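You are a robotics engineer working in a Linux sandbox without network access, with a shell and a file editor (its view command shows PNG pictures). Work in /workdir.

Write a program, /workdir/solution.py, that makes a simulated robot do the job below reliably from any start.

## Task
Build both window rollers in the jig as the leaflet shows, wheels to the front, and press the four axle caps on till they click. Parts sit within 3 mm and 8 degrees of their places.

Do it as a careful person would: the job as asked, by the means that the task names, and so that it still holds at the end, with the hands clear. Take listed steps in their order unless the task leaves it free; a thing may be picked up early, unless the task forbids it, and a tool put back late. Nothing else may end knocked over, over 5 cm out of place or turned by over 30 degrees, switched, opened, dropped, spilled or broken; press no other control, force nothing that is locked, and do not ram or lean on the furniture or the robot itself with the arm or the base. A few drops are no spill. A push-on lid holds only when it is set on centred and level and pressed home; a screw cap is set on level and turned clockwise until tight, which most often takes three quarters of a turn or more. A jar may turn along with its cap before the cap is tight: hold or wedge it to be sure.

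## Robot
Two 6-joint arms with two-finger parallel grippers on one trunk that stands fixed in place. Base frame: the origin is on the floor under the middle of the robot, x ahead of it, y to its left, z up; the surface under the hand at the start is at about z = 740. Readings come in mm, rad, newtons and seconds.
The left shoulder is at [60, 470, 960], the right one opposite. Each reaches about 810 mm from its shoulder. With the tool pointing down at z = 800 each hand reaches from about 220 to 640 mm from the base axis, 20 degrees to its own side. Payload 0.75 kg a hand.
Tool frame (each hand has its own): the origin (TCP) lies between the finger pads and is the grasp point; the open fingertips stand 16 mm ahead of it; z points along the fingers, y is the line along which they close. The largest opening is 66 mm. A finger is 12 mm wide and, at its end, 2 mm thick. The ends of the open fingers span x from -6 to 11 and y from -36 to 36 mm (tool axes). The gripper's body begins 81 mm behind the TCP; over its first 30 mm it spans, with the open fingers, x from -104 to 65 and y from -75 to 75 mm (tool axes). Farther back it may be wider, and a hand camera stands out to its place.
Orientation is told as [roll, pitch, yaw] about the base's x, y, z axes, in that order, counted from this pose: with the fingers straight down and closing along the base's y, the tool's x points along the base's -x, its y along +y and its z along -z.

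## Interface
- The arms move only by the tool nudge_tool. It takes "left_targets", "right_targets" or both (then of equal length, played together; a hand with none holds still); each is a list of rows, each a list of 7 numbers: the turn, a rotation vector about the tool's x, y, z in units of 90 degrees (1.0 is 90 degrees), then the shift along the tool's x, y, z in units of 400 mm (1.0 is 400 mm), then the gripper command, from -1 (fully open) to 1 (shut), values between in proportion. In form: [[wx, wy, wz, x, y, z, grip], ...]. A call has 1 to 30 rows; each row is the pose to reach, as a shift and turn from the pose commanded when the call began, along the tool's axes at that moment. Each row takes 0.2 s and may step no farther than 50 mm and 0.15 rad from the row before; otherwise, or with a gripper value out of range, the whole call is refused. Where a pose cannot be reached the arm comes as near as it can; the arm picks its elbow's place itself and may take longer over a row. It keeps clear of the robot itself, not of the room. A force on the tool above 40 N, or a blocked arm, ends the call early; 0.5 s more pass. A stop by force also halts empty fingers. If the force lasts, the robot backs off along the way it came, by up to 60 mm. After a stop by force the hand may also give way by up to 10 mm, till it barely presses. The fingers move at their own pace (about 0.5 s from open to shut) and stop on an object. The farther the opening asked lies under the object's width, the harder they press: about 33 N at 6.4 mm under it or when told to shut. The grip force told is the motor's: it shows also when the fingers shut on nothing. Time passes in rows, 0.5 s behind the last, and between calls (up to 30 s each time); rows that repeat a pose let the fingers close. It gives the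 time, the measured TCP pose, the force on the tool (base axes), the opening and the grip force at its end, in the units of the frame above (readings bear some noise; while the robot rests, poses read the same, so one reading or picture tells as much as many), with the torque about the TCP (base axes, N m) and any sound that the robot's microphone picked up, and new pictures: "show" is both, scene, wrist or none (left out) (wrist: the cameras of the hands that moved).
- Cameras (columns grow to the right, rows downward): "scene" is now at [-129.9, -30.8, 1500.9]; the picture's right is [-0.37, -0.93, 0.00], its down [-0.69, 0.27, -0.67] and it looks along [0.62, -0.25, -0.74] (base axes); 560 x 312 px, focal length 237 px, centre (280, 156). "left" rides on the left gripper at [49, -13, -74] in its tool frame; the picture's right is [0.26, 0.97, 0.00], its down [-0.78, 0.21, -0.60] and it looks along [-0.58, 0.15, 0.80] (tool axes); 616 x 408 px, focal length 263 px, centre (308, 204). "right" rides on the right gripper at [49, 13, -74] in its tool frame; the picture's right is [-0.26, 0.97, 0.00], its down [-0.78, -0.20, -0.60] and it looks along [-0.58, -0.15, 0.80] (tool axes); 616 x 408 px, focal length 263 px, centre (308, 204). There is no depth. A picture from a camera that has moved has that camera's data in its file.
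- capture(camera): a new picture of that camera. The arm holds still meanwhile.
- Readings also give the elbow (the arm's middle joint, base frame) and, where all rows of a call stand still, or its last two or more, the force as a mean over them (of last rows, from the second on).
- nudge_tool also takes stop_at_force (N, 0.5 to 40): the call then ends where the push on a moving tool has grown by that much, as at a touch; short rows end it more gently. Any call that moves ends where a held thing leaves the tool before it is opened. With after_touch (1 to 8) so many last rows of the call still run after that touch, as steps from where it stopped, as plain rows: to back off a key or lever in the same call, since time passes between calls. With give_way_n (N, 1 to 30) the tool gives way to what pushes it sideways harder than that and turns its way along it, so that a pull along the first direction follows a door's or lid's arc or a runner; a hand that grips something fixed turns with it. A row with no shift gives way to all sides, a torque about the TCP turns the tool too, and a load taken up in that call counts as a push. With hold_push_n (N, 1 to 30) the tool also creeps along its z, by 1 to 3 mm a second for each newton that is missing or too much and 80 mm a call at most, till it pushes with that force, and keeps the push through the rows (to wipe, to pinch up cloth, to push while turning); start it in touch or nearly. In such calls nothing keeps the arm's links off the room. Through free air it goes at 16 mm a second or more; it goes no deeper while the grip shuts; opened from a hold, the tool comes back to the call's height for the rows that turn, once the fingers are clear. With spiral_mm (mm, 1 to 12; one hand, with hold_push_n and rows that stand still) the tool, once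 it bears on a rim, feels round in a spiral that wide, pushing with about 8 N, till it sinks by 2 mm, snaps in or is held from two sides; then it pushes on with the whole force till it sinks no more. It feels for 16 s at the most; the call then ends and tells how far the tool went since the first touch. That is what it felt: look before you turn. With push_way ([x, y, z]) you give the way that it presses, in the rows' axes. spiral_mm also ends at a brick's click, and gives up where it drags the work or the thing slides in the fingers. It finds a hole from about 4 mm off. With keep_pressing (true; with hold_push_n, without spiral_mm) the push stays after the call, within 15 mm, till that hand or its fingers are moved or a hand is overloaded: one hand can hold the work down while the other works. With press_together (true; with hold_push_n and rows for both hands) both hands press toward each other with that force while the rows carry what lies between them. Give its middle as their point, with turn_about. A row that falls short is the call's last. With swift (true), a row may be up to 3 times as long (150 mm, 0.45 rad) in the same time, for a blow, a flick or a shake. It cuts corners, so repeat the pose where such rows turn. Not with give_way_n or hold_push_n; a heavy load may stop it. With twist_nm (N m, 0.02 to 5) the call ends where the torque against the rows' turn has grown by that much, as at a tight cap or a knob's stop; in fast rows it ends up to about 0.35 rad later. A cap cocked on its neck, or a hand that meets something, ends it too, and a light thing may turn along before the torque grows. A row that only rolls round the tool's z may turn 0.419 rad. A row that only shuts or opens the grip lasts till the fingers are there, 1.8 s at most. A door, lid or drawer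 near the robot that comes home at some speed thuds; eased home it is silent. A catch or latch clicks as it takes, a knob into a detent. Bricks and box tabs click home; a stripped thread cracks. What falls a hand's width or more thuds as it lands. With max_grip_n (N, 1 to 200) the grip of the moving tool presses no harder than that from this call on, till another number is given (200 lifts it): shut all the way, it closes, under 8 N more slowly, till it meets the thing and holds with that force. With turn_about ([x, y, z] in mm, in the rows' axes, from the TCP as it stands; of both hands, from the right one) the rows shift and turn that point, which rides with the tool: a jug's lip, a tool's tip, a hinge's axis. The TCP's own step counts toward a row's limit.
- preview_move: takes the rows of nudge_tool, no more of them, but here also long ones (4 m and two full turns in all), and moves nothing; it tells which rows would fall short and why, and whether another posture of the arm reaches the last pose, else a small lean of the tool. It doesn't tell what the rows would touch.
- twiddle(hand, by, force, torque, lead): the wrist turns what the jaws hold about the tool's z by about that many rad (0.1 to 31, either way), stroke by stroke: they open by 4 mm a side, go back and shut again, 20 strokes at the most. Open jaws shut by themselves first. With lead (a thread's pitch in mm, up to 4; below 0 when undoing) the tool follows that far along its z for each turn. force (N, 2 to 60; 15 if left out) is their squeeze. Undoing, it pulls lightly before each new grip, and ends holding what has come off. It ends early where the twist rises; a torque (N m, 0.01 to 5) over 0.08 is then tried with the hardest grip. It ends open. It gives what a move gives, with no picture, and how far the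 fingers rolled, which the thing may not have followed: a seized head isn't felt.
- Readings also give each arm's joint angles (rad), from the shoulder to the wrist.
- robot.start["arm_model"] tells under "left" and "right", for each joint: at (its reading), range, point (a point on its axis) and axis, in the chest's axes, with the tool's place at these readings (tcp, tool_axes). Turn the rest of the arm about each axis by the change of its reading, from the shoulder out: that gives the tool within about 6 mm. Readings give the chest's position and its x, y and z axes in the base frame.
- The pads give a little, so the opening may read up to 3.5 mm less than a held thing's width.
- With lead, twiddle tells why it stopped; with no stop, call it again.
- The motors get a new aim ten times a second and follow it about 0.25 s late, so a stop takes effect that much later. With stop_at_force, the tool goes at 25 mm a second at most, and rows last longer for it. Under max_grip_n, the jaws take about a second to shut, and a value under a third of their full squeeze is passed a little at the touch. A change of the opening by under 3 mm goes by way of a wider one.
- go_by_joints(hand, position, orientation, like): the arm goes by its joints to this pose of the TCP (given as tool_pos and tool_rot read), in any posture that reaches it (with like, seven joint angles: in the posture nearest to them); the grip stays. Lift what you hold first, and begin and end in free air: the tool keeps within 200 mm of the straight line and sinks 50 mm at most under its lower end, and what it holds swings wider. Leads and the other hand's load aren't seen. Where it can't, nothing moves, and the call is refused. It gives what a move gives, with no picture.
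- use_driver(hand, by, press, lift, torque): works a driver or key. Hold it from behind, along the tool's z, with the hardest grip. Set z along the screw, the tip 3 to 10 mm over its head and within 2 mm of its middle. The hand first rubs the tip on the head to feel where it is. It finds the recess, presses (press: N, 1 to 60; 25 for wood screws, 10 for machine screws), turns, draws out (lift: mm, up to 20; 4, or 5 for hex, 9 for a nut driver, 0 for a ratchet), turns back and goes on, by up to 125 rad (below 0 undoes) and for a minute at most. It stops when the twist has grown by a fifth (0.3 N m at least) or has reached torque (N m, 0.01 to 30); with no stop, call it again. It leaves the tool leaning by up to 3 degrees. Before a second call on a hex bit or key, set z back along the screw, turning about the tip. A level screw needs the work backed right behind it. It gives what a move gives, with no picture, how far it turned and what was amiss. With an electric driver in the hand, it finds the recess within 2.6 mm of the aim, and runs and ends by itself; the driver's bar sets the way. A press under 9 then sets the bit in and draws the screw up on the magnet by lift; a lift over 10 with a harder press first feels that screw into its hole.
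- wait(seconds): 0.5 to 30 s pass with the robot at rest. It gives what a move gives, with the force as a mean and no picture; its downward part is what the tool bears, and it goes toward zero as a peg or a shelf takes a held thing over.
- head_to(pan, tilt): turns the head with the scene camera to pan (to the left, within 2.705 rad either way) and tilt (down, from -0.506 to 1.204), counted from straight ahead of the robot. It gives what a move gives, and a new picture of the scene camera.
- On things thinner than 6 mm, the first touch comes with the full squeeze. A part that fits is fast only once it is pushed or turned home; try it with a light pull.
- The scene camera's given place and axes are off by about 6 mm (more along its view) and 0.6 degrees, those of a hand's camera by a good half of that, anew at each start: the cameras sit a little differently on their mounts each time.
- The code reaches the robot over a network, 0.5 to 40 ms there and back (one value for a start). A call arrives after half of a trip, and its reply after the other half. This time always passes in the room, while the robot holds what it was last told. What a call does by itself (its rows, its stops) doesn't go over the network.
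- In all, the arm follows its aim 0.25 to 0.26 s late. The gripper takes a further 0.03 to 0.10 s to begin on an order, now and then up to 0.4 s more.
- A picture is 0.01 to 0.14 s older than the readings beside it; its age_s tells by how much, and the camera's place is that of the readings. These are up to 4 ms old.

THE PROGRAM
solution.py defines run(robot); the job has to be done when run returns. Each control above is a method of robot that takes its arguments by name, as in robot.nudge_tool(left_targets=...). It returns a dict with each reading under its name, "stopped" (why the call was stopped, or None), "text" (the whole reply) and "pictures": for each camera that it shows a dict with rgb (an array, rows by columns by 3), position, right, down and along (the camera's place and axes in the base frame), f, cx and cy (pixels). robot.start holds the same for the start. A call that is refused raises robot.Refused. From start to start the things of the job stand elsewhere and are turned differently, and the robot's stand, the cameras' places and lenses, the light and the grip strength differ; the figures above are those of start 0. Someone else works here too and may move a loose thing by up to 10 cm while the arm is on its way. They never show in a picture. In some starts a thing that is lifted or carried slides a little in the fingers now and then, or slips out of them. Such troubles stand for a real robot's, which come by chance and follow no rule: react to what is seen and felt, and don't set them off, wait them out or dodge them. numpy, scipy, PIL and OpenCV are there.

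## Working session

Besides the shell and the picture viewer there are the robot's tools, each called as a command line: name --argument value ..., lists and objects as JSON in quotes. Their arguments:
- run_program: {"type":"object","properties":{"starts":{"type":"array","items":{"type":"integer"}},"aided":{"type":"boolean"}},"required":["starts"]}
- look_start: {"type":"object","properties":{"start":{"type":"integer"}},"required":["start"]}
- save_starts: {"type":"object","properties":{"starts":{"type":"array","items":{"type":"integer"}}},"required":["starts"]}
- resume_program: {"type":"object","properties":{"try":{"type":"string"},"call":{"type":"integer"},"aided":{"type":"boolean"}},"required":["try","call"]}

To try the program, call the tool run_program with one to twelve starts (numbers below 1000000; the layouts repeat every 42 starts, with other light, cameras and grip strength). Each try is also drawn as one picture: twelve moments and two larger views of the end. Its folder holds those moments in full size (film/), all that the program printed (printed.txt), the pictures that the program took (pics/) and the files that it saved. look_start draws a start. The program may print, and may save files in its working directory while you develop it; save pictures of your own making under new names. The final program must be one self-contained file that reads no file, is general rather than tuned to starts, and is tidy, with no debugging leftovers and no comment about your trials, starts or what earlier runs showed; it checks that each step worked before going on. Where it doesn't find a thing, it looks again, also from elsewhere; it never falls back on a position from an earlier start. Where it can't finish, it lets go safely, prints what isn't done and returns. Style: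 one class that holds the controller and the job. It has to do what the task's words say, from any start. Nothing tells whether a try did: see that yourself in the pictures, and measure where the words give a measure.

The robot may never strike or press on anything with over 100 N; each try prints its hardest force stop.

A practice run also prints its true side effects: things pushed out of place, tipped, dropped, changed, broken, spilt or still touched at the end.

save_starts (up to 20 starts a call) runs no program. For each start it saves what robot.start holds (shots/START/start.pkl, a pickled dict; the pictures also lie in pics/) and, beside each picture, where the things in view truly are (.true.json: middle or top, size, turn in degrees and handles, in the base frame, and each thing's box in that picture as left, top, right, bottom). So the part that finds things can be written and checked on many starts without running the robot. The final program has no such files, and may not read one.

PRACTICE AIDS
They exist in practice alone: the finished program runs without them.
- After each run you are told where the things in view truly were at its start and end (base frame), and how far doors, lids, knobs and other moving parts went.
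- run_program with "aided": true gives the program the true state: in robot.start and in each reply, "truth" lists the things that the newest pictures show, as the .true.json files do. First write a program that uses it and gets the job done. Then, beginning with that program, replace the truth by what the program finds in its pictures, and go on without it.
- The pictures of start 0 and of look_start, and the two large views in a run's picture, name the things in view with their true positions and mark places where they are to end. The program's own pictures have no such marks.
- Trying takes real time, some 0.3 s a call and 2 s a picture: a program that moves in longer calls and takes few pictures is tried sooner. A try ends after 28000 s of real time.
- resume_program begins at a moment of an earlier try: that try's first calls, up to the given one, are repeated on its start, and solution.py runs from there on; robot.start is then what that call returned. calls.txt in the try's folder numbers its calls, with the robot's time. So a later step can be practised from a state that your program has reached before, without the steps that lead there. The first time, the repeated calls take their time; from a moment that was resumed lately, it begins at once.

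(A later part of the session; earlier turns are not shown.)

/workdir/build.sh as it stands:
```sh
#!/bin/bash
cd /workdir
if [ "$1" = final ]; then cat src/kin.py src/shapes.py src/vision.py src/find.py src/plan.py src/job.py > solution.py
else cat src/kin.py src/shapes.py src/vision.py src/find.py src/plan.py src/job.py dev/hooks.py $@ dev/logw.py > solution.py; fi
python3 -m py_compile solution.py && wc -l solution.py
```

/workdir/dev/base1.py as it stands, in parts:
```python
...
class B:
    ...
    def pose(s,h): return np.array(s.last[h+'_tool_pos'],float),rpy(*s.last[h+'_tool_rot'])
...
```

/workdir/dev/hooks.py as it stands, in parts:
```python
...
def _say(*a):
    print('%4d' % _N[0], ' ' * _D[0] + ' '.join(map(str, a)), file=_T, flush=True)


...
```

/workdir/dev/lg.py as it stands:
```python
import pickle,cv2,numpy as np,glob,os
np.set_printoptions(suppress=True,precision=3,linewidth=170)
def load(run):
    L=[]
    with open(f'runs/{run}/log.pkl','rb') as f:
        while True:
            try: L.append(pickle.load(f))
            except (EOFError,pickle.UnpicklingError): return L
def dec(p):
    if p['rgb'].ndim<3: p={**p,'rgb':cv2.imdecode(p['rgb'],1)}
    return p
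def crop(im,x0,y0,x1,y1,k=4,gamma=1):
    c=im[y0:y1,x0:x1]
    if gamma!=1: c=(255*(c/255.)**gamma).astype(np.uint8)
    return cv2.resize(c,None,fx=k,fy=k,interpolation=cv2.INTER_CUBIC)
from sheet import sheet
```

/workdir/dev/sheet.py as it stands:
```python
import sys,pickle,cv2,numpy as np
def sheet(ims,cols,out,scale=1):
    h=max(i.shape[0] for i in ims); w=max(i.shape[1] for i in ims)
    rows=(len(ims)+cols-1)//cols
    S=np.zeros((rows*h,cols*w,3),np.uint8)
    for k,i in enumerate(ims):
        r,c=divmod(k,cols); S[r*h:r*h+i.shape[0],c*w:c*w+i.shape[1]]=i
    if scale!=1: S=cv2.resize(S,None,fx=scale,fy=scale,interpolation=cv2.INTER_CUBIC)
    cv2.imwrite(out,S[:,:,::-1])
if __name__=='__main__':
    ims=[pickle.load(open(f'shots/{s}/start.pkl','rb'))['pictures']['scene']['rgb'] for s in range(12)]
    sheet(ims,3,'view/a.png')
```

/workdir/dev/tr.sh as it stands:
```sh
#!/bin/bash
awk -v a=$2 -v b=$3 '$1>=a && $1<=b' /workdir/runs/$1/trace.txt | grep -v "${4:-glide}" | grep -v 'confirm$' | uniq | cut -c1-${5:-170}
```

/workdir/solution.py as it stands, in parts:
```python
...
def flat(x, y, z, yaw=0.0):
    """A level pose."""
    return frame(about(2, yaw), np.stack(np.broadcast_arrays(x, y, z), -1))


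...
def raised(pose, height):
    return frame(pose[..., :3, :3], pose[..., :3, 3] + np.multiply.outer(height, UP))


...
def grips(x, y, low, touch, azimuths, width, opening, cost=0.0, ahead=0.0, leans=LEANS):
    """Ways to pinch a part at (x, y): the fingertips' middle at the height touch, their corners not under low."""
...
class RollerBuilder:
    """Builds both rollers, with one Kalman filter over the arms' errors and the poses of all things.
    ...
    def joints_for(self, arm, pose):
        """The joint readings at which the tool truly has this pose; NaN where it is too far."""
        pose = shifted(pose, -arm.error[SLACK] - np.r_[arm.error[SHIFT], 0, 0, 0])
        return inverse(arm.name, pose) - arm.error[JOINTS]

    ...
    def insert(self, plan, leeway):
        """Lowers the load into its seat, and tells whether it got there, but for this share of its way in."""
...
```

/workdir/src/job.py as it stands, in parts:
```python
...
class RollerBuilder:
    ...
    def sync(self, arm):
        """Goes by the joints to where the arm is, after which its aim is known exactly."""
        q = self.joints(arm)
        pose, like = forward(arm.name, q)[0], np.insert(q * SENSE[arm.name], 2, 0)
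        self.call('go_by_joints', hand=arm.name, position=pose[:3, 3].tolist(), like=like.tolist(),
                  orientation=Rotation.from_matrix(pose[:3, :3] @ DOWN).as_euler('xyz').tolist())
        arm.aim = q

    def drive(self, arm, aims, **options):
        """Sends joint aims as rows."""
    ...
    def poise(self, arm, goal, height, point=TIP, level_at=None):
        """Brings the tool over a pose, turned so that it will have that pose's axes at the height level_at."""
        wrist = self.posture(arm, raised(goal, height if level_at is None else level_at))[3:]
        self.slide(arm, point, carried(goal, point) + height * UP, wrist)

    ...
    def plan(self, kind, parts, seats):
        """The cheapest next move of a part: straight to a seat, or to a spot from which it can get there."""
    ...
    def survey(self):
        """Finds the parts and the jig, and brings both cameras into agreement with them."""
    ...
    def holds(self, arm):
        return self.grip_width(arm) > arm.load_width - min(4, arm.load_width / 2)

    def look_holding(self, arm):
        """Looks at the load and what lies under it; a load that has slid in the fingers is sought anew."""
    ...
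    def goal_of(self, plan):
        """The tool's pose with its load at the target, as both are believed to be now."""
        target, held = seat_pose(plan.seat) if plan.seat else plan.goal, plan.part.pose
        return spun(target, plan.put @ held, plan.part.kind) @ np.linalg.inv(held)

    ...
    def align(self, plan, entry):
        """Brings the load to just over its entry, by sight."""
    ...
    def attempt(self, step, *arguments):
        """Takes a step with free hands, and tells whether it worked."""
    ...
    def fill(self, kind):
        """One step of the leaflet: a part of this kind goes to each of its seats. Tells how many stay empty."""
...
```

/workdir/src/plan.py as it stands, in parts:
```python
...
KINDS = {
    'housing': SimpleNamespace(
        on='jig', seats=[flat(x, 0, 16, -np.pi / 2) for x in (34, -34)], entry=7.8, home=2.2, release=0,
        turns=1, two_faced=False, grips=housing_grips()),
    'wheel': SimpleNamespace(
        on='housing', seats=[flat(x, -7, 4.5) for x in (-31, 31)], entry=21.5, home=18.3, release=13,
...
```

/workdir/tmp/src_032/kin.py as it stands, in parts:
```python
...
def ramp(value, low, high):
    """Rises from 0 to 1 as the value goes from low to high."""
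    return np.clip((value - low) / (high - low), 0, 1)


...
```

```bash
cd /workdir && cat > dev/reach.py <<'E'
import sys,numpy as np
sys.path.insert(0,'dev'); sys.path.insert(0,'.')
import solution as S
from lg import load
errs=[]
for run in ('033_start422','033_start464','033_start452','033_start410','033_start394','033_start436','025_start326','025_start338','028_start352'):
    L=[o for n,_,o in load(run) if n=='look']
    e={}
    for o in L: e[o['hand']]=o['error']
    jig=[p for k,h,p,s in L[-1]['things'] if k=='jig'][0]
    errs.append((run,e,jig))
import pickle; pickle.dump(errs,open('tmp/errs.pkl','wb'))
E
python dev/reach.py; cat > dev/reach2.py <<'E'
import sys,numpy as np,pickle
sys.path.insert(0,'.')
import solution as S
from types import SimpleNamespace as N
np.set_printoptions(suppress=True,precision=2,linewidth=200)
errs=pickle.load(open('tmp/errs.pkl','rb'))
B=S.RollerBuilder(N(start={}))
for hand,sg in ((1,1),(0,-1)):
  for skew in (12,15,17,19,21):
    for lean in (46,49):
        g=S.grips(0,4,7,11,[90+sg*skew],24,35,0,4,leans=[lean])[0]; out=[]
        for run,e,jig in errs:
            arm=B.arms[hand]; arm.error=e[arm.name].copy(); arm.error[S.SLACK]=0
            seat=jig@S.flat(34,0,16,-np.pi/2)@S.flat(0,0,14.7)
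            q=B.joints_for(arm,seat@g.pose); q2=B.joints_for(arm,S.raised(seat@g.pose,66))
            out.append('%.2f/%.2f/%.2f'%(q[1],q[2],q2[2]))
        print(arm.name[0],skew,lean,*out)
E
python dev/reach2.py
```

```text
r 12 46 1.25/0.54/0.54 1.26/0.54/0.54 1.28/0.49/0.48 1.29/0.48/0.47 1.30/0.46/0.46 1.29/0.47/0.47 1.27/0.50/0.48 1.26/0.53/0.53 1.28/0.49/0.49
r 12 49 1.22/0.63/0.64 1.23/0.63/0.64 1.24/0.60/0.61 1.24/0.59/0.60 1.25/0.58/0.59 1.25/0.58/0.60 1.24/0.61/0.61 1.23/0.62/0.63 1.24/0.60/0.61
r 15 46 1.22/0.62/0.61 1.22/0.61/0.61 1.24/0.58/0.57 1.24/0.57/0.57 1.25/0.55/0.55 1.25/0.56/0.56 1.23/0.59/0.57 1.22/0.61/0.60 1.24/0.58/0.58
r 15 49 1.19/0.70/0.71 1.20/0.69/0.71 1.21/0.67/0.68 1.21/0.66/0.67 1.22/0.65/0.66 1.21/0.66/0.67 1.20/0.68/0.68 1.20/0.69/0.70 1.21/0.67/0.68
r 17 46 1.20/0.66/0.65 1.20/0.65/0.65 1.22/0.62/0.62 1.22/0.62/0.61 1.23/0.60/0.60 1.22/0.61/0.61 1.21/0.63/0.62 1.20/0.65/0.65 1.21/0.62/0.62
r 17 49 1.17/0.73/0.74 1.18/0.73/0.74 1.19/0.71/0.72 1.19/0.70/0.71 1.20/0.69/0.70 1.20/0.70/0.71 1.18/0.72/0.72 1.18/0.73/0.74 1.19/0.71/0.72
r 19 46 1.18/0.69/0.69 1.19/0.69/0.69 1.20/0.66/0.66 1.20/0.65/0.65 1.21/0.64/0.64 1.20/0.65/0.64 1.19/0.67/0.66 1.18/0.68/0.68 1.20/0.66/0.66
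r 19 49 1.16/0.77/0.77 1.16/0.76/0.77 1.17/0.74/0.75 1.17/0.74/0.75 1.18/0.72/0.73 1.18/0.73/0.74 1.16/0.75/0.76 1.16/0.76/0.77 1.17/0.74/0.75
r 21 46 1.17/0.72/0.72 1.17/0.72/0.72 1.18/0.69/0.69 1.18/0.69/0.68 1.19/0.67/0.67 1.19/0.68/0.68 1.17/0.70/0.69 1.17/0.71/0.71 1.18/0.69/0.69
r 21 49 1.15/0.79/0.80 1.15/0.79/0.80 1.16/0.77/0.78 1.16/0.77/0.77 1.17/0.75/0.76 1.16/0.76/0.77 1.15/0.78/0.78 1.15/0.79/0.80 1.16/0.77/0.78
l 12 46 nan/nan/nan nan/nan/nan nan/nan/nan nan/nan/nan nan/nan/nan nan/nan/nan nan/nan/nan nan/nan/nan nan/nan/nan
l 12 49 1.38/0.33/0.36 1.36/0.37/0.39 1.34/0.40/0.43 1.33/0.43/0.45 1.34/0.40/0.42 1.32/0.44/0.46 1.32/0.43/0.45 1.38/0.32/0.35 1.32/0.44/0.46
l 15 46 1.41/0.24/nan 1.37/0.32/0.31 1.34/0.36/0.36 1.33/0.39/0.39 1.35/0.36/0.35 1.32/0.41/0.40 1.33/0.39/0.39 nan/nan/nan 1.32/0.41/0.40
l 15 49 1.31/0.48/0.49 1.30/0.50/0.51 1.28/0.52/0.53 1.27/0.53/0.55 1.28/0.52/0.53 1.27/0.55/0.56 1.27/0.53/0.55 1.31/0.47/0.49 1.27/0.55/0.56
l 17 46 1.33/0.39/0.38 1.32/0.42/0.41 1.30/0.45/0.44 1.29/0.47/0.46 1.30/0.45/0.44 1.28/0.48/0.47 1.29/0.47/0.46 1.34/0.38/0.38 1.28/0.48/0.48
l 17 49 1.28/0.54/0.55 1.27/0.55/0.57 1.25/0.57/0.59 1.25/0.59/0.60 1.25/0.58/0.59 1.24/0.60/0.61 1.25/0.59/0.60 1.28/0.54/0.55 1.24/0.60/0.61
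l 19 46 1.30/0.46/0.46 1.29/0.49/0.48 1.27/0.50/0.50 1.26/0.52/0.52 1.27/0.51/0.51 1.26/0.54/0.53 1.26/0.52/0.52 1.30/0.46/0.45 1.26/0.54/0.53
l 19 49 1.25/0.58/0.60 1.25/0.60/0.61 1.23/0.62/0.63 1.23/0.63/0.64 1.23/0.62/0.63 1.22/0.64/0.65 1.23/0.63/0.64 1.25/0.58/0.60 1.22/0.64/0.65
l 21 46 1.27/0.51/0.51 1.26/0.53/0.53 1.25/0.55/0.55 1.24/0.56/0.56 1.25/0.56/0.55 1.24/0.58/0.57 1.24/0.56/0.56 1.27/0.51/0.51 1.24/0.58/0.58
l 21 49 1.23/0.62/0.64 1.23/0.64/0.65 1.21/0.65/0.66 1.21/0.66/0.67 1.21/0.66/0.67 1.20/0.68/0.68 1.21/0.66/0.67 1.23/0.62/0.63 1.20/0.68/0.69
```

```bash
cd /workdir && python - <<'E'
import sys,numpy as np
sys.path.insert(0,'dev')
from lg import load
L=load('033_start422')
for j in L[0][2]['arm_model']['right']['joints'] if isinstance(L[0][2]['arm_model']['right'],dict) and 'joints' in L[0][2]['arm_model']['right'] else [L[0][2]['arm_model']['right']]: print(j)
import glob
for run in ('033_start422','033_start394','033_start436','033_start410','033_start452','033_start464'):
    L=load(run); print(run,[max(o[h+'_joint angles'][1] for n,k,o in L if h+'_joint angles' in o) for h in ('left','right')], sum('out of reach' in o.get('text','') for n,k,o in L))
E
dev/tr.sh 033_start464 294 335 glide 150
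```

```text
{'at': [1.07914, 0.43005, 0.0, 1.02451, 0.00105, 1.70484, 1.07477], 'range': [[-3.05433, 3.05433], [-1.81514, 1.22173], [0.0, 0.0], [0.03491, 3.10669], [-3.05433, 3.05433], [-1.8326, 2.19911], [-3.05433, 3.05433]], 'point': [[60.0, -470.0, -48.0], [60.0, -470.0, 0.0], [60.0, -470.0, 0.0], [144.6, -312.0, 247.9], [238.4, -136.9, 271.1], [285.2, -49.3, 282.7], [284.3, -50.9, 177.9]], 'axis': [[0.0, 0.0, 1.0], [-0.8816, 0.472, 0.0], [0.0, 0.0, 0.0], [-0.8816, 0.472, 0.0], [0.4688, 0.8756, 0.116], [-0.8816, 0.4719, 0.001], [-0.0093, -0.0151, -0.9998]], 'slides': [False, False, False, False, False, False, False], 'tcp': [283.5, -52.4, 83.0], 'tool_axes': [[-1.0, -0.0037, 0.0085], [-0.0038, 0.9999, -0.0151], [-0.0085, -0.0151, -0.9999]]}
033_start422 [1.127, 1.199] 0
033_start394 [1.1, 1.203] 0
033_start436 [1.194, 1.194] 0
033_start410 [1.147, 1.171] 0
033_start452 [1.103, 1.176] 0
033_start464 [1.169, 1.164] 0
 294   look l n 15
 294 search
 294 PLAN spacer right grip w32 az125 lean43 cost 4.8 [389.7 128.8 740.   89.3] -> [616.2  -9.  767.2 -90.6] seat clock 591.1 cpu 85
 294 pick
 295   fly left [ 0.   -0.29  1.97  0.    1.45 -0.62] err [-6 -1 -3  3  6 -7]
 297  fly right [ 1.19  0.97  0.98 -0.67  0.63 -2.06] err [ 2  0 10  6 -1 -1]
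 298   look r n 15
 299  slide err [ 0.54  0.32 -0.72] z 39.5 dq [ -1  67 -19 -57 -43  64] da [ -2  64 -10 -62 -45  76] lag [  1  13   5   9   6 -10]
 300   look r n 15
 301  open 42 41.9
 302  slide err [1.08 1.5  5.06] z 24.5 dq [  0  16  11 -44 -33  58] da [  2  22  16 -53 -38  65] lag [ -1   8  -1  16  11 -15]
 303  slide err [ 0.09  0.31 -0.96] z 18.5 dq [  0  20   2 -20 -14  21] da [  0  20 -15   0   0   0] lag [-1  8 15 -4 -3  5]
 304  slide err [-1.05 -1.6  -1.08] z 7.8 dq [ 0 19 -4  0 -2 -1] da [ -2  23 -12   0   0   0] lag [ 1  4 23 -4 -5  4]
 305  open 0 31.3
 306  slide err [-0.25 -0.37 -1.56] z 40.0 dq [  1 -68  22  49  36 -60] da [   0 -107   43   47   31  -63] lag [ 2 44  1 -5 -1  6]
 307  look r sp*=0.87/0.8/1 n 15
 307   held [-2.87 -0.17 18.66] tilt [ 0.21 -0.48] w 31.3
 307 place
 308  slide err [-0.28 -2.32 -4.06] z 66.0 dq [ -1 -50  12  44  35 -54] da [  1 -49   6  40  36 -51] lag [ 0 44  7 -1 -1  4]
 309  fly right [ 0.72  1.06  0.8  -0.13  0.53 -2.87] err [ 2  0  6  4 -1 -2]
 310  look r ho=0.74/0.5/4 ho=0.75/0.3/4 ji=0.83/0.3/4 sp*=0.84/0.8/1 n 15
 310   held [-2.89 -0.14 18.48] tilt [ 0.21 -0.04] w 31.3
 310  align
 311   slide err [-0.53 -1.95 -2.72] z 39.8 dq [ -2  40  19 -33 -57  34] da [ -2  39  38 -23 -74  26] lag [ 3 11  0 -7 15  8]
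 312   look r ho=0.72/0.3/5 ho=0.76/0.4/2 ji=0.84/0.3/4 sp*=0.77/0.8/3 n 15
 312    held [-2.85 -0.25 17.85] tilt [-0.25  0.78] w 31.3
 313    slide err [1.86 2.86 5.9 ] z 35.4 dq [  3  10 -26   3  -1  -2] da [  6  13 -35   0   0   0] lag [ 0  9  8 -5 14  6]
 313   lower to 14.9 got 20.8 [-8.5, -7.5, 1.0]
 314   look r ho=0.72/0.3/5 ho=0.80/0.4/3 ji=0.88/0.3/4 sp*=0.80/0.8/1 n 15
 314    held [-2.72 -0.16 18.12] tilt [ 0.77 -0.4 ] w 31.0
 315    slide err [ 0.51 -0.12 -0.39] z 31.4 dq [ -4   6  18   4 -16  -8] da [-5  8 16  0  0  0] lag [ 1  7 10  0 -2 -2]
 315   lower to 10.9 got 10.5 [2.4, 2.4, 1.8]
 315  insert
 316    slide err [1.04 0.12 4.31] z 26.3 dq [ 0  3 -5 -2  1 -1] da [ 2 10 -9  0  0  0] lag [-1  1 14 -3 -1 -3]
 316   lower to 5.8 got 10.1 [-4.3, -3.3, 3.7]
 316  align
 317   slide err [ 0.99 -1.62  0.56] z 39.9 dq [  0 -27  22 -16   3  21] da [  3 -67  28 -23   1  21] lag [-3 42  7  5  1 -3]
 318   look r ho=0.73/0.3/5 ho=0.79/0.4/2 ji=0.85/0.3/5 sp*=0.84/0.8/2 n 15
 318    held [-2.26 -0.02 17.89] tilt [ 0.2  -0.16] w 31.0
 319    slide err [-0.37 -0.39 -2.75] z 35.4 dq [  4  20 -16  -4   5   3] da [  2  48 -16   0   0   0] lag [-2 14  8  1  5  0]
 319   lower to 14.9 got 12.2 [-7.7, -7.6, 1.3]
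 320   look r ho=0.72/0.3/5 ho=0.81/0.4/2 ji=0.82/0.3/3 sp*=0.82/0.8/4 n 15
 320    held [-2.31 -0.13 17.09] tilt [-0.56  1.21] w 31.0
 321    slide err [-0.12 -0.29  0.86] z 31.4 dq [ 0  5 -7  0  1  0] da [  0   9 -10   0   0   0] lag [-2 10 11  1  6  0]
 321   lower to 10.9 got 11.8 [-6.9, -6.5, 2.9]
 321  insert
 322    slide err [1.82 1.4  4.59] z 26.3 dq [  0  12 -17  -4  -3   0] da [  0  15 -12   0   0   0] lag [-2  7  6 -3  3  0]
 322   lower to 5.8 got 10.4 [-3.4, -4.4, 3.8]
 322  align
 323   slide err [1.78 1.   1.13] z 39.9 dq [  0 -36  54 -22 -45  19] da [  1 -77  68 -33 -56  29] lag [ -3  48  -8   9  15 -10]
 324   look r ho=0.74/0.3/5 ho=0.81/0.4/2 ji=0.87/0.3/4 sp*=0.84/0.8/2 n 15
 324    held [-2.12  0.02 17.33] tilt [ 0.74 -1.18] w 31.0
 325    slide err [-1.74  2.66 -1.58] z 35.4 dq [  4   5  16  -2 -21   2] da [ 0 42 -3  0  0  0] lag [ 0 10 11  7 -7 -8]
 325   lower to 14.9 got 13.3 [-4.3, -2.2, 1.8]
 326   look r ho=0.71/0.3/5 ho=0.81/0.4/2 ji=0.85/0.3/3 sp*=0.84/0.8/3 n 15
 326    held [-2.14 -0.07 16.89] tilt [ 0.66 -0.12] w 31.0
 327    slide err [-1.33  0.74  1.47] z 31.4 dq [  1   2  -3 -18   7  13] da [-5  6 -3  0  0  0] lag [  6   6  12 -11   0   5]
 327   lower to 10.9 got 12.4 [-4.5, -3.7, 3.8]
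 327  insert
 328    slide err [0.67 1.72 5.41] z 26.3 dq [ -1  12 -21   1   7  -5] da [ -1  17 -14   0   0   0] lag [  7   2   5 -10   7   1]
 328   lower to 5.8 got 11.2 [-4.0, -3.0, 4.2]
 328  align
 329   slide err [5.36 0.61 5.77] z 39.9 dq [ -5 -21   1  -4   4   9] da [  0 -71  26 -19  -9  15] lag [  2  53 -19   5  19  -5]
 330   look r ho=0.77/0.3/4 ho=0.84/0.3/2 ji=0.86/0.3/4 sp*=0.81/0.8/3 n 15
 330    held [-2.26  0.01 17.37] tilt [ 1.08 -1.88] w 31.0
 331    slide err [1.73 0.69 2.34] z 35.5 dq [  3   2  21  -6 -19   7] da [ 6 51 -5  0  0  0] lag [-2  4  7 -1  0  2]
 331   lower to 14.9 got 17.2 [1.6, 1.2, 1.5]
 332   look r ho=0.76/0.3/5 ho=0.77/0.4/2 ji=0.87/0.3/4 sp*=0.82/0.8/1 n 15
 332    held [-1.92  0.1  17.33] tilt [ 0.95 -1.81] w 31.0
 333    slide err [ 0.35 -0.23  1.12] z 31.5 dq [ 1  4  9 -9 -7  1] da [1 7 4 0 0 0] lag [ -1   1  13 -11  -7   3]
 333   lower to 10.9 got 12.0 [-0.1, -0.8, 5.2]
 333  insert
 334    slide err [1.2  0.34 5.91] z 26.4 dq [ -1   4  -7  10   0 -12] da [ 1 14 -8  0  0  0] lag [-3 -8 14 -1 -7 -9]
 334   lower to 5.8 got 11.7 [-5.7, -5.2, 8.8]
 334  MISHAP place the spacer does not go in
 334 free_hand
 335  open 0 31.0
```

```bash
cd /workdir && cat > dev/skew.py <<'E'

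import os as _os
_LIMIT = 2500
_VARIANTS = {'A': (21, 46, 4, 11, 200), 'B': (17, 48, 4, 12, 200), 'C': (21, 46, 7.5, 11, 200), 'D': (21, 46, 4, 11, 12)}


def awkwardness(q):
    within = ((q > (-2.6, -1.6, 0.43, -1.9, 0.28, -2.92)) & (q < (2.6, 1.215, 2.7, 1.9, 2.08, 2.92))).all(-1)
    cost = 3.5 * ramp(q[..., 1], 1.05, 1.2) ** 3 + ramp(-q[..., 4], -0.6, -0.28) ** 2 + 0.4 * q[..., 3] ** 2
    return np.where(within, cost + ramp(np.abs(q[..., 5]), 2.6, 2.92) + ramp(q[..., 4], 1.8, 2.08), np.inf)


_put_in_seat, _pick = RollerBuilder.put_in_seat, RollerBuilder.pick


def _pick2(self, plan):
    if plan.part.kind == 'plate':
        self.sync(plan.arm)
        self.drive(plan.arm, [plan.arm.aim], max_grip_n=self.force if plan.seat else 200)
    _pick(self, plan)


def _cycles(self, plan):
    if plan.part.kind != 'plate':
        return _put_in_seat(self, plan)
    self.done = True
    for k in range(3):
        _say('CYCLE', self.variant, k, 'align')
        self.align(plan, KINDS['plate'].entry)
        _say('CYCLE', self.variant, k, 'insert')
        ok = self.insert(plan, 0)
        _say('CYCLE', self.variant, k, 'in' if ok else 'out', self.holds(plan.arm))
    self.poise(plan.arm, self.goal_of(plan), 22, plan.part.pose[:3, 3], 11)
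    self.look_holding(plan.arm)
    _say('CYCLE', self.variant, 3, 'over')
    raise RuntimeError('test over')


def _assemble(self):
    self.survey()
    self.fill('housing')
    facts = KINDS['plate']
    base = [g for g in facts.grips if g.width != 23.5]
    housing = max((t for t in self.things if t.kind == 'housing'), key=lambda t: t.pose[0, 3])
    seats = [SimpleNamespace(on=housing, pose=facts.seats[0])]
    first = _os.getpid() // 2 + int(_time.time())
    for n in range(4):
        self.variant = list(_VARIANTS)[(n + first) % len(_VARIANTS)]
        skew, lean, ahead, touch, self.force = _VARIANTS[self.variant]
        facts.grips = base + grips(0, 4, 7, touch, (90 + skew,), 23.5, 35, 0.0, ahead, (lean,))
        self.done, self.failed_grips = False, []
        _say('VARIANT', self.variant)
        for _ in range(4):
            self.attempt(self.move_part, 'plate', seats)
            if self.done: break
    return 'test over'


RollerBuilder.put_in_seat, RollerBuilder.pick, RollerBuilder.assemble = _cycles, _pick2, _assemble
E
./build.sh dev/skew.py; python -c "print([s for s in range(465,660) if s%42 in (2,16,32)])"
```

```text
1921 solution.py
[478, 494, 506, 520, 536, 548, 562, 578, 590, 604, 620, 632, 646]
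```

run_program --starts '[422,464,452,394,478,494,506,520]'

```text
start 422: the program ran to its end; ended at 813 s after 416 calls; force stops 0; side effects: none; picture: runs/034_start422/film.png
truly, at the start (base frame, mm): roller housing middle [438.0, 23.0, 753.0], turned 161.0 degrees; red spacer middle [382.0, -111.0, 745.0], turned -147.0 degrees; gold cover plate middle [422.0, -50.0, 749.0], turned 169.0 degrees; nylon wheel middle [538.0, 257.0, 745.0], turned 71.0 degrees; nylon wheel middle [474.0, 122.0, 745.0], turned -147.0 degrees; roller housing middle [570.0, 167.0, 753.0], turned -118.0 degrees; red spacer middle [420.0, 116.0, 745.0], turned 59.0 degrees; gold cover plate middle [601.0, -183.0, 749.0], turned -147.0 degrees; nylon wheel middle [485.0, 184.0, 745.0], turned 91.0 degrees; nylon wheel middle [417.0, 208.0, 745.0], turned 20.0 degrees; black axle cap middle [522.0, -168.0, 746.0], turned -6.0 degrees; black axle cap middle [448.0, -121.0, 746.0], turned 156.0 degrees; black axle cap middle [466.0, -168.0, 746.0], turned 122.0 degrees; black axle cap middle [385.0, -191.0, 746.0], turned 66.0 degrees; swan neck spout middle [400.0, 427.0, 810.0], turned -90.0 degrees; clear filter housing middle [540.0, 354.0, 802.0], turned 90.0 degrees
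truly, at the end (base frame, mm): roller housing middle [619.0, -5.0, 769.0], turned -90.0 degrees; red spacer middle [380.0, -95.0, 745.0], turned -126.0 degrees; gold cover plate middle [670.0, -10.0, 754.0], turned -90.0 degrees; nylon wheel middle [538.0, 257.0, 745.0], turned 71.0 degrees; nylon wheel middle [474.0, 122.0, 745.0], turned -147.0 degrees; roller housing middle [551.0, -5.0, 769.0], turned -90.0 degrees; red spacer middle [420.0, 116.0, 745.0], turned 59.0 degrees; gold cover plate middle [485.0, -244.0, 749.0], turned 106.0 degrees; nylon wheel middle [485.0, 184.0, 745.0], turned 91.0 degrees; nylon wheel middle [417.0, 208.0, 745.0], turned 20.0 degrees; black axle cap middle [522.0, -168.0, 746.0], turned -6.0 degrees; black axle cap middle [451.0, -121.0, 746.0], turned 153.0 degrees; black axle cap middle [466.0, -168.0, 746.0], turned 122.0 degrees; black axle cap middle [433.0, -103.0, 746.0], turned -80.0 degrees; swan neck spout middle [400.0, 427.0, 810.0], turned -90.0 degrees; clear filter housing middle [488.0, 439.0, 802.0], turned 90.0 degrees
That did not work: the plate slipped out
That did not work: the right arm was stopped: stopped in row 7 (right hand): the held thing left the tool; the commanded pose is now the measured one
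That did not work: the plate slipped out
That did not work: the plate is not in the fingers
That did not work: a plate is not where it was seen
That did not work: the right arm was stopped: stopped in row 14 (right hand): the held thing left the tool; the commanded pose is now the measured one
That did not work: the plate is not in the fingers
test over

start 464: the program ran to its end; ended at 755 s after 397 calls; force stops 0; side effects: none; picture: runs/034_start464/film.png
truly, at the start (base frame, mm): roller housing middle [438.0, 24.0, 753.0], turned 161.0 degrees; red spacer middle [382.0, -110.0, 745.0], turned -147.0 degrees; gold cover plate middle [422.0, -49.0, 749.0], turned 169.0 degrees; nylon wheel middle [538.0, 257.0, 745.0], turned 71.0 degrees; nylon wheel middle [474.0, 122.0, 745.0], turned -147.0 degrees; roller housing middle [570.0, 167.0, 753.0], turned -118.0 degrees; red spacer middle [419.0, 116.0, 745.0], turned 59.0 degrees; gold cover plate middle [601.0, -182.0, 749.0], turned -147.0 degrees; nylon wheel middle [485.0, 184.0, 745.0], turned 91.0 degrees; nylon wheel middle [417.0, 208.0, 745.0], turned 20.0 degrees; black axle cap middle [522.0, -168.0, 746.0], turned -6.0 degrees; black axle cap middle [448.0, -121.0, 746.0], turned 156.0 degrees; black axle cap middle [466.0, -167.0, 746.0], turned 122.0 degrees; black axle cap middle [385.0, -191.0, 746.0], turned 66.0 degrees; clear filter housing middle [540.0, 355.0, 802.0], turned 90.0 degrees; swan neck spout middle [400.0, 427.0, 810.0], turned -90.0 degrees
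truly, at the end (base frame, mm): roller housing middle [619.0, -4.0, 769.0], turned -90.0 degrees; red spacer middle [382.0, -110.0, 745.0], turned -147.0 degrees; gold cover plate middle [460.0, -232.0, 749.0], turned 137.0 degrees; nylon wheel middle [538.0, 257.0, 745.0], turned 71.0 degrees; nylon wheel middle [474.0, 122.0, 745.0], turned -147.0 degrees; roller housing middle [551.0, -5.0, 769.0], turned -90.0 degrees; red spacer middle [419.0, 116.0, 745.0], turned 59.0 degrees; gold cover plate middle [601.0, -182.0, 749.0], turned -147.0 degrees; nylon wheel middle [485.0, 184.0, 745.0], turned 91.0 degrees; nylon wheel middle [417.0, 208.0, 745.0], turned 20.0 degrees; black axle cap middle [522.0, -168.0, 746.0], turned -6.0 degrees; black axle cap middle [448.0, -121.0, 746.0], turned 156.0 degrees; black axle cap middle [466.0, -167.0, 746.0], turned 122.0 degrees; black axle cap middle [385.0, -191.0, 746.0], turned 66.0 degrees; swan neck spout middle [400.0, 427.0, 810.0], turned -90.0 degrees; clear filter housing middle [488.0, 440.0, 802.0], turned 90.0 degrees
That did not work: the right arm was stopped: stopped in row 7 (right hand): the held thing left the tool; the commanded pose is now the measured one
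That did not work: the right arm was stopped: stopped in row 1 (right hand): the held thing left the tool; the commanded pose is now the measured one
That did not work: test over
That did not work: the plate slipped out
That did not work: test over
That did not work: the plate slipped out
test over

start 452: the program ran to its end; ended at 659 s after 341 calls; force stops 0; side effects: none; picture: runs/034_start452/film.png
truly, at the start (base frame, mm): roller housing middle [415.0, 44.0, 753.0], turned 15.0 degrees; red spacer middle [490.0, 268.0, 745.0], turned 70.0 degrees; gold cover plate middle [601.0, -223.0, 749.0], turned 20.0 degrees; nylon wheel middle [534.0, 133.0, 745.0], turned 60.0 degrees; nylon wheel middle [590.0, 138.0, 745.0], turned -114.0 degrees; roller housing middle [411.0, -64.0, 753.0], turned -2.0 degrees; red spacer middle [491.0, -17.0, 745.0], turned -160.0 degrees; gold cover plate middle [372.0, -213.0, 749.0], turned -92.0 degrees; nylon wheel middle [382.0, 200.0, 745.0], turned 102.0 degrees; nylon wheel middle [433.0, 178.0, 745.0], turned 76.0 degrees; black axle cap middle [566.0, -152.0, 746.0], turned 104.0 degrees; black axle cap middle [470.0, -154.0, 746.0], turned 63.0 degrees; black axle cap middle [525.0, -130.0, 746.0], turned 78.0 degrees; black axle cap middle [479.0, -260.0, 746.0], turned 61.0 degrees; clear filter housing middle [540.0, 354.0, 802.0], turned 90.0 degrees; swan neck spout middle [400.0, 427.0, 810.0], turned -90.0 degrees
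truly, at the end (base frame, mm): roller housing middle [669.0, -12.0, 753.0], turned -90.0 degrees; red spacer middle [490.0, 268.0, 745.0], turned 70.0 degrees; gold cover plate middle [601.0, -223.0, 749.0], turned 20.0 degrees; nylon wheel middle [534.0, 133.0, 745.0], turned 60.0 degrees; nylon wheel middle [590.0, 138.0, 745.0], turned -114.0 degrees; roller housing middle [551.0, -5.0, 769.0], turned -90.0 degrees; red spacer middle [491.0, -17.0, 745.0], turned -160.0 degrees; gold cover plate middle [458.0, -200.0, 749.0], turned 104.0 degrees; nylon wheel middle [382.0, 200.0, 745.0], turned 102.0 degrees; nylon wheel middle [433.0, 178.0, 745.0], turned 76.0 degrees; black axle cap middle [566.0, -152.0, 746.0], turned 104.0 degrees; black axle cap middle [470.0, -154.0, 746.0], turned 63.0 degrees; black axle cap middle [525.0, -130.0, 746.0], turned 78.0 degrees; black axle cap middle [479.0, -260.0, 746.0], turned 61.0 degrees; swan neck spout middle [400.0, 427.0, 810.0], turned -90.0 degrees; clear filter housing middle [488.0, 439.0, 802.0], turned 90.0 degrees
That did not work: test over
That did not work: test over
That did not work: test over
That did not work: the plate slipped out
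test over

start 394: the program ran to its end; ended at 586 s after 319 calls; force stops 0; side effects: none; picture: runs/034_start394/film.png
truly, at the start (base frame, mm): roller housing middle [636.0, 184.0, 753.0], turned -90.0 degrees; red spacer middle [428.0, 166.0, 745.0], turned 4.0 degrees; gold cover plate middle [573.0, -142.0, 749.0], turned -131.0 degrees; nylon wheel middle [483.0, 257.0, 745.0], turned 91.0 degrees; nylon wheel middle [394.0, 46.0, 745.0], turned 65.0 degrees; roller housing middle [551.0, 167.0, 753.0], turned -56.0 degrees; red spacer middle [451.0, -112.0, 745.0], turned -6.0 degrees; gold cover plate middle [461.0, 15.0, 749.0], turned -98.0 degrees; nylon wheel middle [398.0, 281.0, 745.0], turned 73.0 degrees; nylon wheel middle [473.0, 133.0, 745.0], turned 6.0 degrees; black axle cap middle [398.0, -104.0, 746.0], turned 88.0 degrees; black axle cap middle [477.0, -264.0, 746.0], turned -86.0 degrees; black axle cap middle [375.0, -144.0, 746.0], turned 71.0 degrees; black axle cap middle [462.0, -223.0, 746.0], turned 60.0 degrees; clear filter housing middle [540.0, 354.0, 802.0], turned 90.0 degrees; swan neck spout middle [400.0, 427.0, 810.0], turned -90.0 degrees
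truly, at the end (base frame, mm): roller housing middle [551.0, -5.0, 769.0], turned -90.0 degrees; red spacer middle [428.0, 166.0, 745.0], turned 4.0 degrees; gold cover plate middle [586.0, -142.0, 749.0], turned 158.0 degrees; nylon wheel middle [483.0, 257.0, 745.0], turned 91.0 degrees; nylon wheel middle [394.0, 46.0, 745.0], turned 65.0 degrees; roller housing middle [619.0, -4.0, 769.0], turned -90.0 degrees; red spacer middle [451.0, -112.0, 745.0], turned -6.0 degrees; gold cover plate middle [460.0, 14.0, 749.0], turned -103.0 degrees; nylon wheel middle [398.0, 281.0, 745.0], turned 73.0 degrees; nylon wheel middle [473.0, 133.0, 745.0], turned 6.0 degrees; black axle cap middle [398.0, -104.0, 746.0], turned 88.0 degrees; black axle cap middle [477.0, -264.0, 746.0], turned -86.0 degrees; black axle cap middle [375.0, -144.0, 746.0], turned 71.0 degrees; black axle cap middle [462.0, -223.0, 746.0], turned 60.0 degrees; swan neck spout middle [400.0, 427.0, 810.0], turned -90.0 degrees; clear filter housing middle [488.0, 439.0, 802.0], turned 90.0 degrees
truly, parts that move: light switch rocker turns from -7 (shut) to 7 (open) degrees: 7 at the start, 7 to 7 on the way, 7 at the end
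That did not work: test over
That did not work: the plate slipped out
That did not work: test over
That did not work: test over
test over

start 478: the program ran to its end; ended at 1364 s after 551 calls; force stops 0; side effects: none; picture: runs/034_start478/film.png
truly, at the start (base frame, mm): roller housing middle [636.0, 184.0, 753.0], turned -90.0 degrees; red spacer middle [428.0, 166.0, 745.0], turned 4.0 degrees; gold cover plate middle [573.0, -142.0, 749.0], turned -131.0 degrees; nylon wheel middle [483.0, 257.0, 745.0], turned 91.0 degrees; nylon wheel middle [394.0, 46.0, 745.0], turned 65.0 degrees; roller housing middle [551.0, 167.0, 753.0], turned -56.0 degrees; red spacer middle [451.0, -112.0, 745.0], turned -6.0 degrees; gold cover plate middle [461.0, 15.0, 749.0], turned -98.0 degrees; nylon wheel middle [398.0, 281.0, 745.0], turned 73.0 degrees; nylon wheel middle [473.0, 133.0, 745.0], turned 6.0 degrees; black axle cap middle [398.0, -104.0, 746.0], turned 88.0 degrees; black axle cap middle [477.0, -264.0, 746.0], turned -86.0 degrees; black axle cap middle [375.0, -144.0, 746.0], turned 71.0 degrees; black axle cap middle [462.0, -223.0, 746.0], turned 60.0 degrees; clear filter housing middle [540.0, 354.0, 802.0], turned 90.0 degrees; clear filter housing middle [488.0, 439.0, 802.0], turned 90.0 degrees
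truly, at the end (base frame, mm): roller housing middle [619.0, -4.0, 769.0], turned -90.0 degrees; red spacer middle [428.0, 166.0, 745.0], turned 4.0 degrees; gold cover plate middle [638.0, 8.0, 779.0], turned -145.0 degrees; nylon wheel middle [483.0, 257.0, 745.0], turned 91.0 degrees; nylon wheel middle [394.0, 46.0, 745.0], turned 65.0 degrees; roller housing middle [551.0, -4.0, 769.0], turned -90.0 degrees; red spacer middle [451.0, -112.0, 745.0], turned -6.0 degrees; gold cover plate middle [461.0, 15.0, 749.0], turned -98.0 degrees; nylon wheel middle [398.0, 281.0, 745.0], turned 73.0 degrees; nylon wheel middle [473.0, 133.0, 745.0], turned 6.0 degrees; black axle cap middle [398.0, -104.0, 746.0], turned 88.0 degrees; black axle cap middle [375.0, -144.0, 746.0], turned 71.0 degrees; swan neck spout middle [400.0, 427.0, 810.0], turned -90.0 degrees; clear filter housing middle [488.0, 439.0, 802.0], turned 90.0 degrees; grey inlet elbow middle [413.0, 567.0, 755.0], turned -75.0 degrees; clear filter housing middle [540.0, 354.0, 802.0], turned 90.0 degrees
That did not work: the right arm was stopped: stopped in row 9 (right hand): the held thing left the tool; the commanded pose is now the measured one
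That did not work: no way to take a plate
That did not work: no way to take a plate
That did not work: no way to take a plate
That did not work: no way to take a plate
That did not work: no way to take a plate
That did not work: no way to take a plate
That did not work: no way to take a plate
That did not work: no way to take a plate
That did not work: no way to take a plate
That did not work: no way to take a plate
That did not work: no way to take a plate
That did not work: no way to take a plate
test over

start 494: the program ran to its end; ended at 1466 s after 607 calls; force stops 0; side effects: none; picture: runs/034_start494/film.png
truly, at the start (base frame, mm): roller housing middle [415.0, 44.0, 753.0], turned 15.0 degrees; red spacer middle [490.0, 268.0, 745.0], turned 70.0 degrees; gold cover plate middle [601.0, -223.0, 749.0], turned 20.0 degrees; nylon wheel middle [534.0, 133.0, 745.0], turned 60.0 degrees; nylon wheel middle [590.0, 138.0, 745.0], turned -114.0 degrees; roller housing middle [411.0, -64.0, 753.0], turned -2.0 degrees; red spacer middle [491.0, -17.0, 745.0], turned -160.0 degrees; gold cover plate middle [372.0, -213.0, 749.0], turned -92.0 degrees; nylon wheel middle [382.0, 200.0, 745.0], turned 102.0 degrees; nylon wheel middle [433.0, 178.0, 745.0], turned 76.0 degrees; black axle cap middle [566.0, -152.0, 746.0], turned 104.0 degrees; black axle cap middle [470.0, -154.0, 746.0], turned 63.0 degrees; black axle cap middle [525.0, -130.0, 746.0], turned 78.0 degrees; black axle cap middle [479.0, -260.0, 746.0], turned 61.0 degrees; clear filter housing middle [540.0, 354.0, 802.0], turned 90.0 degrees; clear filter housing middle [488.0, 439.0, 802.0], turned 90.0 degrees
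truly, at the end (base frame, mm): roller housing middle [619.0, -5.0, 769.0], turned -90.0 degrees; red spacer middle [490.0, 268.0, 745.0], turned 70.0 degrees; gold cover plate middle [601.0, -223.0, 749.0], turned 20.0 degrees; nylon wheel middle [534.0, 133.0, 745.0], turned 60.0 degrees; nylon wheel middle [590.0, 138.0, 745.0], turned -114.0 degrees; roller housing middle [551.0, -3.0, 773.0], turned -90.0 degrees; red spacer middle [491.0, -17.0, 745.0], turned -160.0 degrees; gold cover plate middle [635.0, -9.0, 780.0], turned 167.0 degrees; nylon wheel middle [382.0, 200.0, 745.0], turned 102.0 degrees; nylon wheel middle [433.0, 178.0, 745.0], turned 76.0 degrees; black axle cap middle [566.0, -152.0, 746.0], turned 104.0 degrees; swan neck spout middle [400.0, 427.0, 810.0], turned -90.0 degrees; clear filter housing middle [488.0, 439.0, 802.0], turned 90.0 degrees; grey inlet elbow middle [413.0, 567.0, 755.0], turned -75.0 degrees; clear filter housing middle [540.0, 354.0, 802.0], turned 90.0 degrees; red flow knob middle [486.0, 549.0, 750.0], turned -90.0 degrees
That did not work: the right arm was stopped: stopped in row 7 (right hand): the held thing left the tool; the commanded pose is now the measured one
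That did not work: no way to take a plate
That did not work: no way to take a plate
That did not work: no way to take a plate
That did not work: no way to take a plate
That did not work: no way to take a plate
That did not work: no way to take a plate
That did not work: no way to take a plate
That did not work: no way to take a plate
That did not work: no way to take a plate
That did not work: no way to take a plate
That did not work: no way to take a plate
That did not work: no way to take a plate
test over

start 506: the program ran to its end; ended at 782 s after 418 calls; force stops 0; side effects: none; picture: runs/034_start506/film.png
truly, at the start (base frame, mm): roller housing middle [438.0, 23.0, 753.0], turned 161.0 degrees; red spacer middle [382.0, -111.0, 745.0], turned -147.0 degrees; gold cover plate middle [422.0, -50.0, 749.0], turned 169.0 degrees; nylon wheel middle [538.0, 257.0, 745.0], turned 71.0 degrees; nylon wheel middle [474.0, 122.0, 745.0], turned -147.0 degrees; roller housing middle [570.0, 167.0, 753.0], turned -118.0 degrees; red spacer middle [420.0, 116.0, 745.0], turned 59.0 degrees; gold cover plate middle [601.0, -183.0, 749.0], turned -147.0 degrees; nylon wheel middle [485.0, 184.0, 745.0], turned 91.0 degrees; nylon wheel middle [417.0, 208.0, 745.0], turned 20.0 degrees; black axle cap middle [522.0, -168.0, 746.0], turned -6.0 degrees; black axle cap middle [448.0, -121.0, 746.0], turned 156.0 degrees; black axle cap middle [466.0, -168.0, 746.0], turned 122.0 degrees; black axle cap middle [385.0, -191.0, 746.0], turned 66.0 degrees; clear filter housing middle [540.0, 354.0, 802.0], turned 90.0 degrees; clear filter housing middle [488.0, 439.0, 802.0], turned 90.0 degrees
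truly, at the end (base frame, mm): roller housing middle [619.0, -43.0, 776.0], turned -68.0 degrees; red spacer middle [382.0, -111.0, 745.0], turned -147.0 degrees; gold cover plate middle [452.0, -227.0, 749.0], turned 178.0 degrees; nylon wheel middle [538.0, 257.0, 745.0], turned 71.0 degrees; nylon wheel middle [474.0, 122.0, 745.0], turned -147.0 degrees; roller housing middle [551.0, -5.0, 769.0], turned -90.0 degrees; red spacer middle [420.0, 116.0, 745.0], turned 59.0 degrees; gold cover plate middle [601.0, -183.0, 749.0], turned -147.0 degrees; nylon wheel middle [485.0, 184.0, 745.0], turned 91.0 degrees; nylon wheel middle [417.0, 208.0, 745.0], turned 20.0 degrees; black axle cap middle [522.0, -168.0, 746.0], turned -6.0 degrees; black axle cap middle [448.0, -121.0, 746.0], turned 156.0 degrees; black axle cap middle [466.0, -168.0, 746.0], turned 122.0 degrees; black axle cap middle [385.0, -191.0, 746.0], turned 66.0 degrees; swan neck spout middle [400.0, 427.0, 810.0], turned -90.0 degrees; clear filter housing middle [488.0, 439.0, 802.0], turned 90.0 degrees
That did not work: test over
That did not work: test over
That did not work: the plate slipped out
That did not work: test over
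test over

start 520: the program ran to its end; ended at 1171 s after 503 calls; force stops 0; side effects: none; picture: runs/034_start520/film.png
truly, at the start (base frame, mm): roller housing middle [636.0, 184.0, 753.0], turned -90.0 degrees; red spacer middle [428.0, 166.0, 745.0], turned 4.0 degrees; gold cover plate middle [573.0, -142.0, 749.0], turned -131.0 degrees; nylon wheel middle [483.0, 257.0, 745.0], turned 91.0 degrees; nylon wheel middle [394.0, 46.0, 745.0], turned 65.0 degrees; roller housing middle [551.0, 167.0, 753.0], turned -56.0 degrees; red spacer middle [451.0, -112.0, 745.0], turned -6.0 degrees; gold cover plate middle [461.0, 15.0, 749.0], turned -98.0 degrees; nylon wheel middle [398.0, 281.0, 745.0], turned 73.0 degrees; nylon wheel middle [473.0, 133.0, 745.0], turned 6.0 degrees; black axle cap middle [398.0, -104.0, 746.0], turned 88.0 degrees; black axle cap middle [477.0, -264.0, 746.0], turned -86.0 degrees; black axle cap middle [375.0, -144.0, 746.0], turned 71.0 degrees; black axle cap middle [462.0, -223.0, 746.0], turned 60.0 degrees; clear filter housing middle [540.0, 354.0, 802.0], turned 90.0 degrees; swan neck spout middle [400.0, 427.0, 810.0], turned -90.0 degrees
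truly, at the end (base frame, mm): roller housing middle [619.0, -4.0, 769.0], turned -90.0 degrees; red spacer middle [428.0, 166.0, 745.0], turned 4.0 degrees; gold cover plate middle [613.0, -2.0, 780.0], turned 170.0 degrees; nylon wheel middle [483.0, 257.0, 745.0], turned 91.0 degrees; nylon wheel middle [394.0, 46.0, 745.0], turned 65.0 degrees; roller housing middle [551.0, -4.0, 769.0], turned -90.0 degrees; red spacer middle [451.0, -112.0, 745.0], turned -6.0 degrees; gold cover plate middle [669.0, -16.0, 749.0], turned -91.0 degrees; nylon wheel middle [398.0, 281.0, 745.0], turned 73.0 degrees; nylon wheel middle [473.0, 133.0, 745.0], turned 6.0 degrees; black axle cap middle [398.0, -104.0, 746.0], turned 88.0 degrees; black axle cap middle [477.0, -264.0, 746.0], turned -86.0 degrees; black axle cap middle [375.0, -144.0, 746.0], turned 71.0 degrees; black axle cap middle [462.0, -223.0, 746.0], turned 60.0 degrees; swan neck spout middle [400.0, 427.0, 810.0], turned -90.0 degrees; clear filter housing middle [488.0, 439.0, 802.0], turned 90.0 degrees
That did not work: the right arm was stopped: stopped in row 7 (right hand): the held thing left the tool; the commanded pose is now the measured one
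That did not work: the right arm was stopped: stopped in row 7 (right hand): the held thing left the tool; the commanded pose is now the measured one
That did not work: the right arm was stopped: stopped in row 7 (right hand): the held thing left the tool; the commanded pose is now the measured one
That did not work: no way to take a plate
That did not work: no way to take a plate
That did not work: no way to take a plate
That did not work: no way to take a plate
That did not work: no way to take a plate
That did not work: no way to take a plate
That did not work: no way to take a plate
That did not work: no way to take a plate
test over
```

```bash
cd /workdir && cp tmp/final_032.py solution.py; cat > dev/cyc.py <<'E'
import glob,re,sys,collections
R=collections.defaultdict(list)
for f in sorted(glob.glob('runs/%s_start*/trace.txt'%sys.argv[1])):
    v=None; cur=None
    for l in open(f):
        w=l.split()
        if w[1]=='VARIANT': v=w[2]
        elif w[1]=='PLAN':
            cur=None
            if v and 'seat' in w: cur=['%s:%s'%(f.split('start')[1].split('/')[0],w[0]),w[6],w[7]]; R[v].append(cur)
        elif cur is None: continue
        elif w[1] in ('place','align'): cur.append(w[1][0])
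        elif w[1]=='CYCLE' and w[4] in('in','out','over','insert'): cur.append(w[4] if w[4]!='insert' else 'i')
        elif w[1]=='MISHAP' and 'test over' not in l: cur.append('X(%s)'%l.strip()[-12:] if 'left the tool' not in l else 'DROP')
for v in sorted(R):
    print(v)
    for c in R[v]: print('  ',*c)
E
python dev/cyc.py 034
```

```text
A
   394:253 az111 lean46 p a i in a i in a i in over
   422:246 az111 lean46 X( slipped out)
   422:301 az111 lean46 X( the fingers)
   422:317 az111 lean46 X( it was seen)
   452:182 az111 lean46 p a i in a i out a i out over
   464:361 az111 lean46 p a i out a X( slipped out)
   506:247 az111 lean46 p a i in a i out a X( slipped out)
   520:193 az111 lean46 p a i in a DROP X(take a plate) X(take a plate) X(take a plate) X(take a plate) X(take a plate) X(take a plate) X(take a plate) X(take a plate)
B
   394:81 az107 lean48 p a i in a i in a i in over
   422:349 az107 lean48 p DROP
   422:398 az107 lean48 X( the fingers)
   452:234 az107 lean48 p a i out a i in a i in over
   464:166 az107 lean48 p a i in a i out a i in over
   478:99 az107 lean48 p a i DROP X(take a plate) X(take a plate) X(take a plate) X(take a plate) X(take a plate) X(take a plate) X(take a plate) X(take a plate) X(take a plate) X(take a plate) X(take a plate) X(take a plate)
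   506:361 az107 lean48 p a i out a i in a i out over
C
   394:141 az111 lean46 p a i out a i out a X( slipped out)
   422:140 az111 lean46 p a i in a X( slipped out)
   452:291 az111 lean46 p a i out a i out a X( slipped out)
   464:242 az111 lean46 p a i in a X( slipped out)
   494:128 az111 lean46 p a i in a i in a i in DROP X(take a plate) X(take a plate) X(take a plate) X(take a plate) X(take a plate) X(take a plate) X(take a plate) X(take a plate) X(take a plate) X(take a plate) X(take a plate) X(take a plate)
   506:135 az111 lean46 p a i in a i out a i in over
D
   394:191 az111 lean46 p a i in a i in a i in over
   422:206 az111 lean46 p a i in a DROP
   452:123 az111 lean46 p a i in a i in a i in over
   464:310 az111 lean46 p a i in a i in a i in over
   506:187 az111 lean46 p a i in a i in a i in over
   520:100 az111 lean46 DROP
   520:122 az111 lean46 p a i in a i DROP
```

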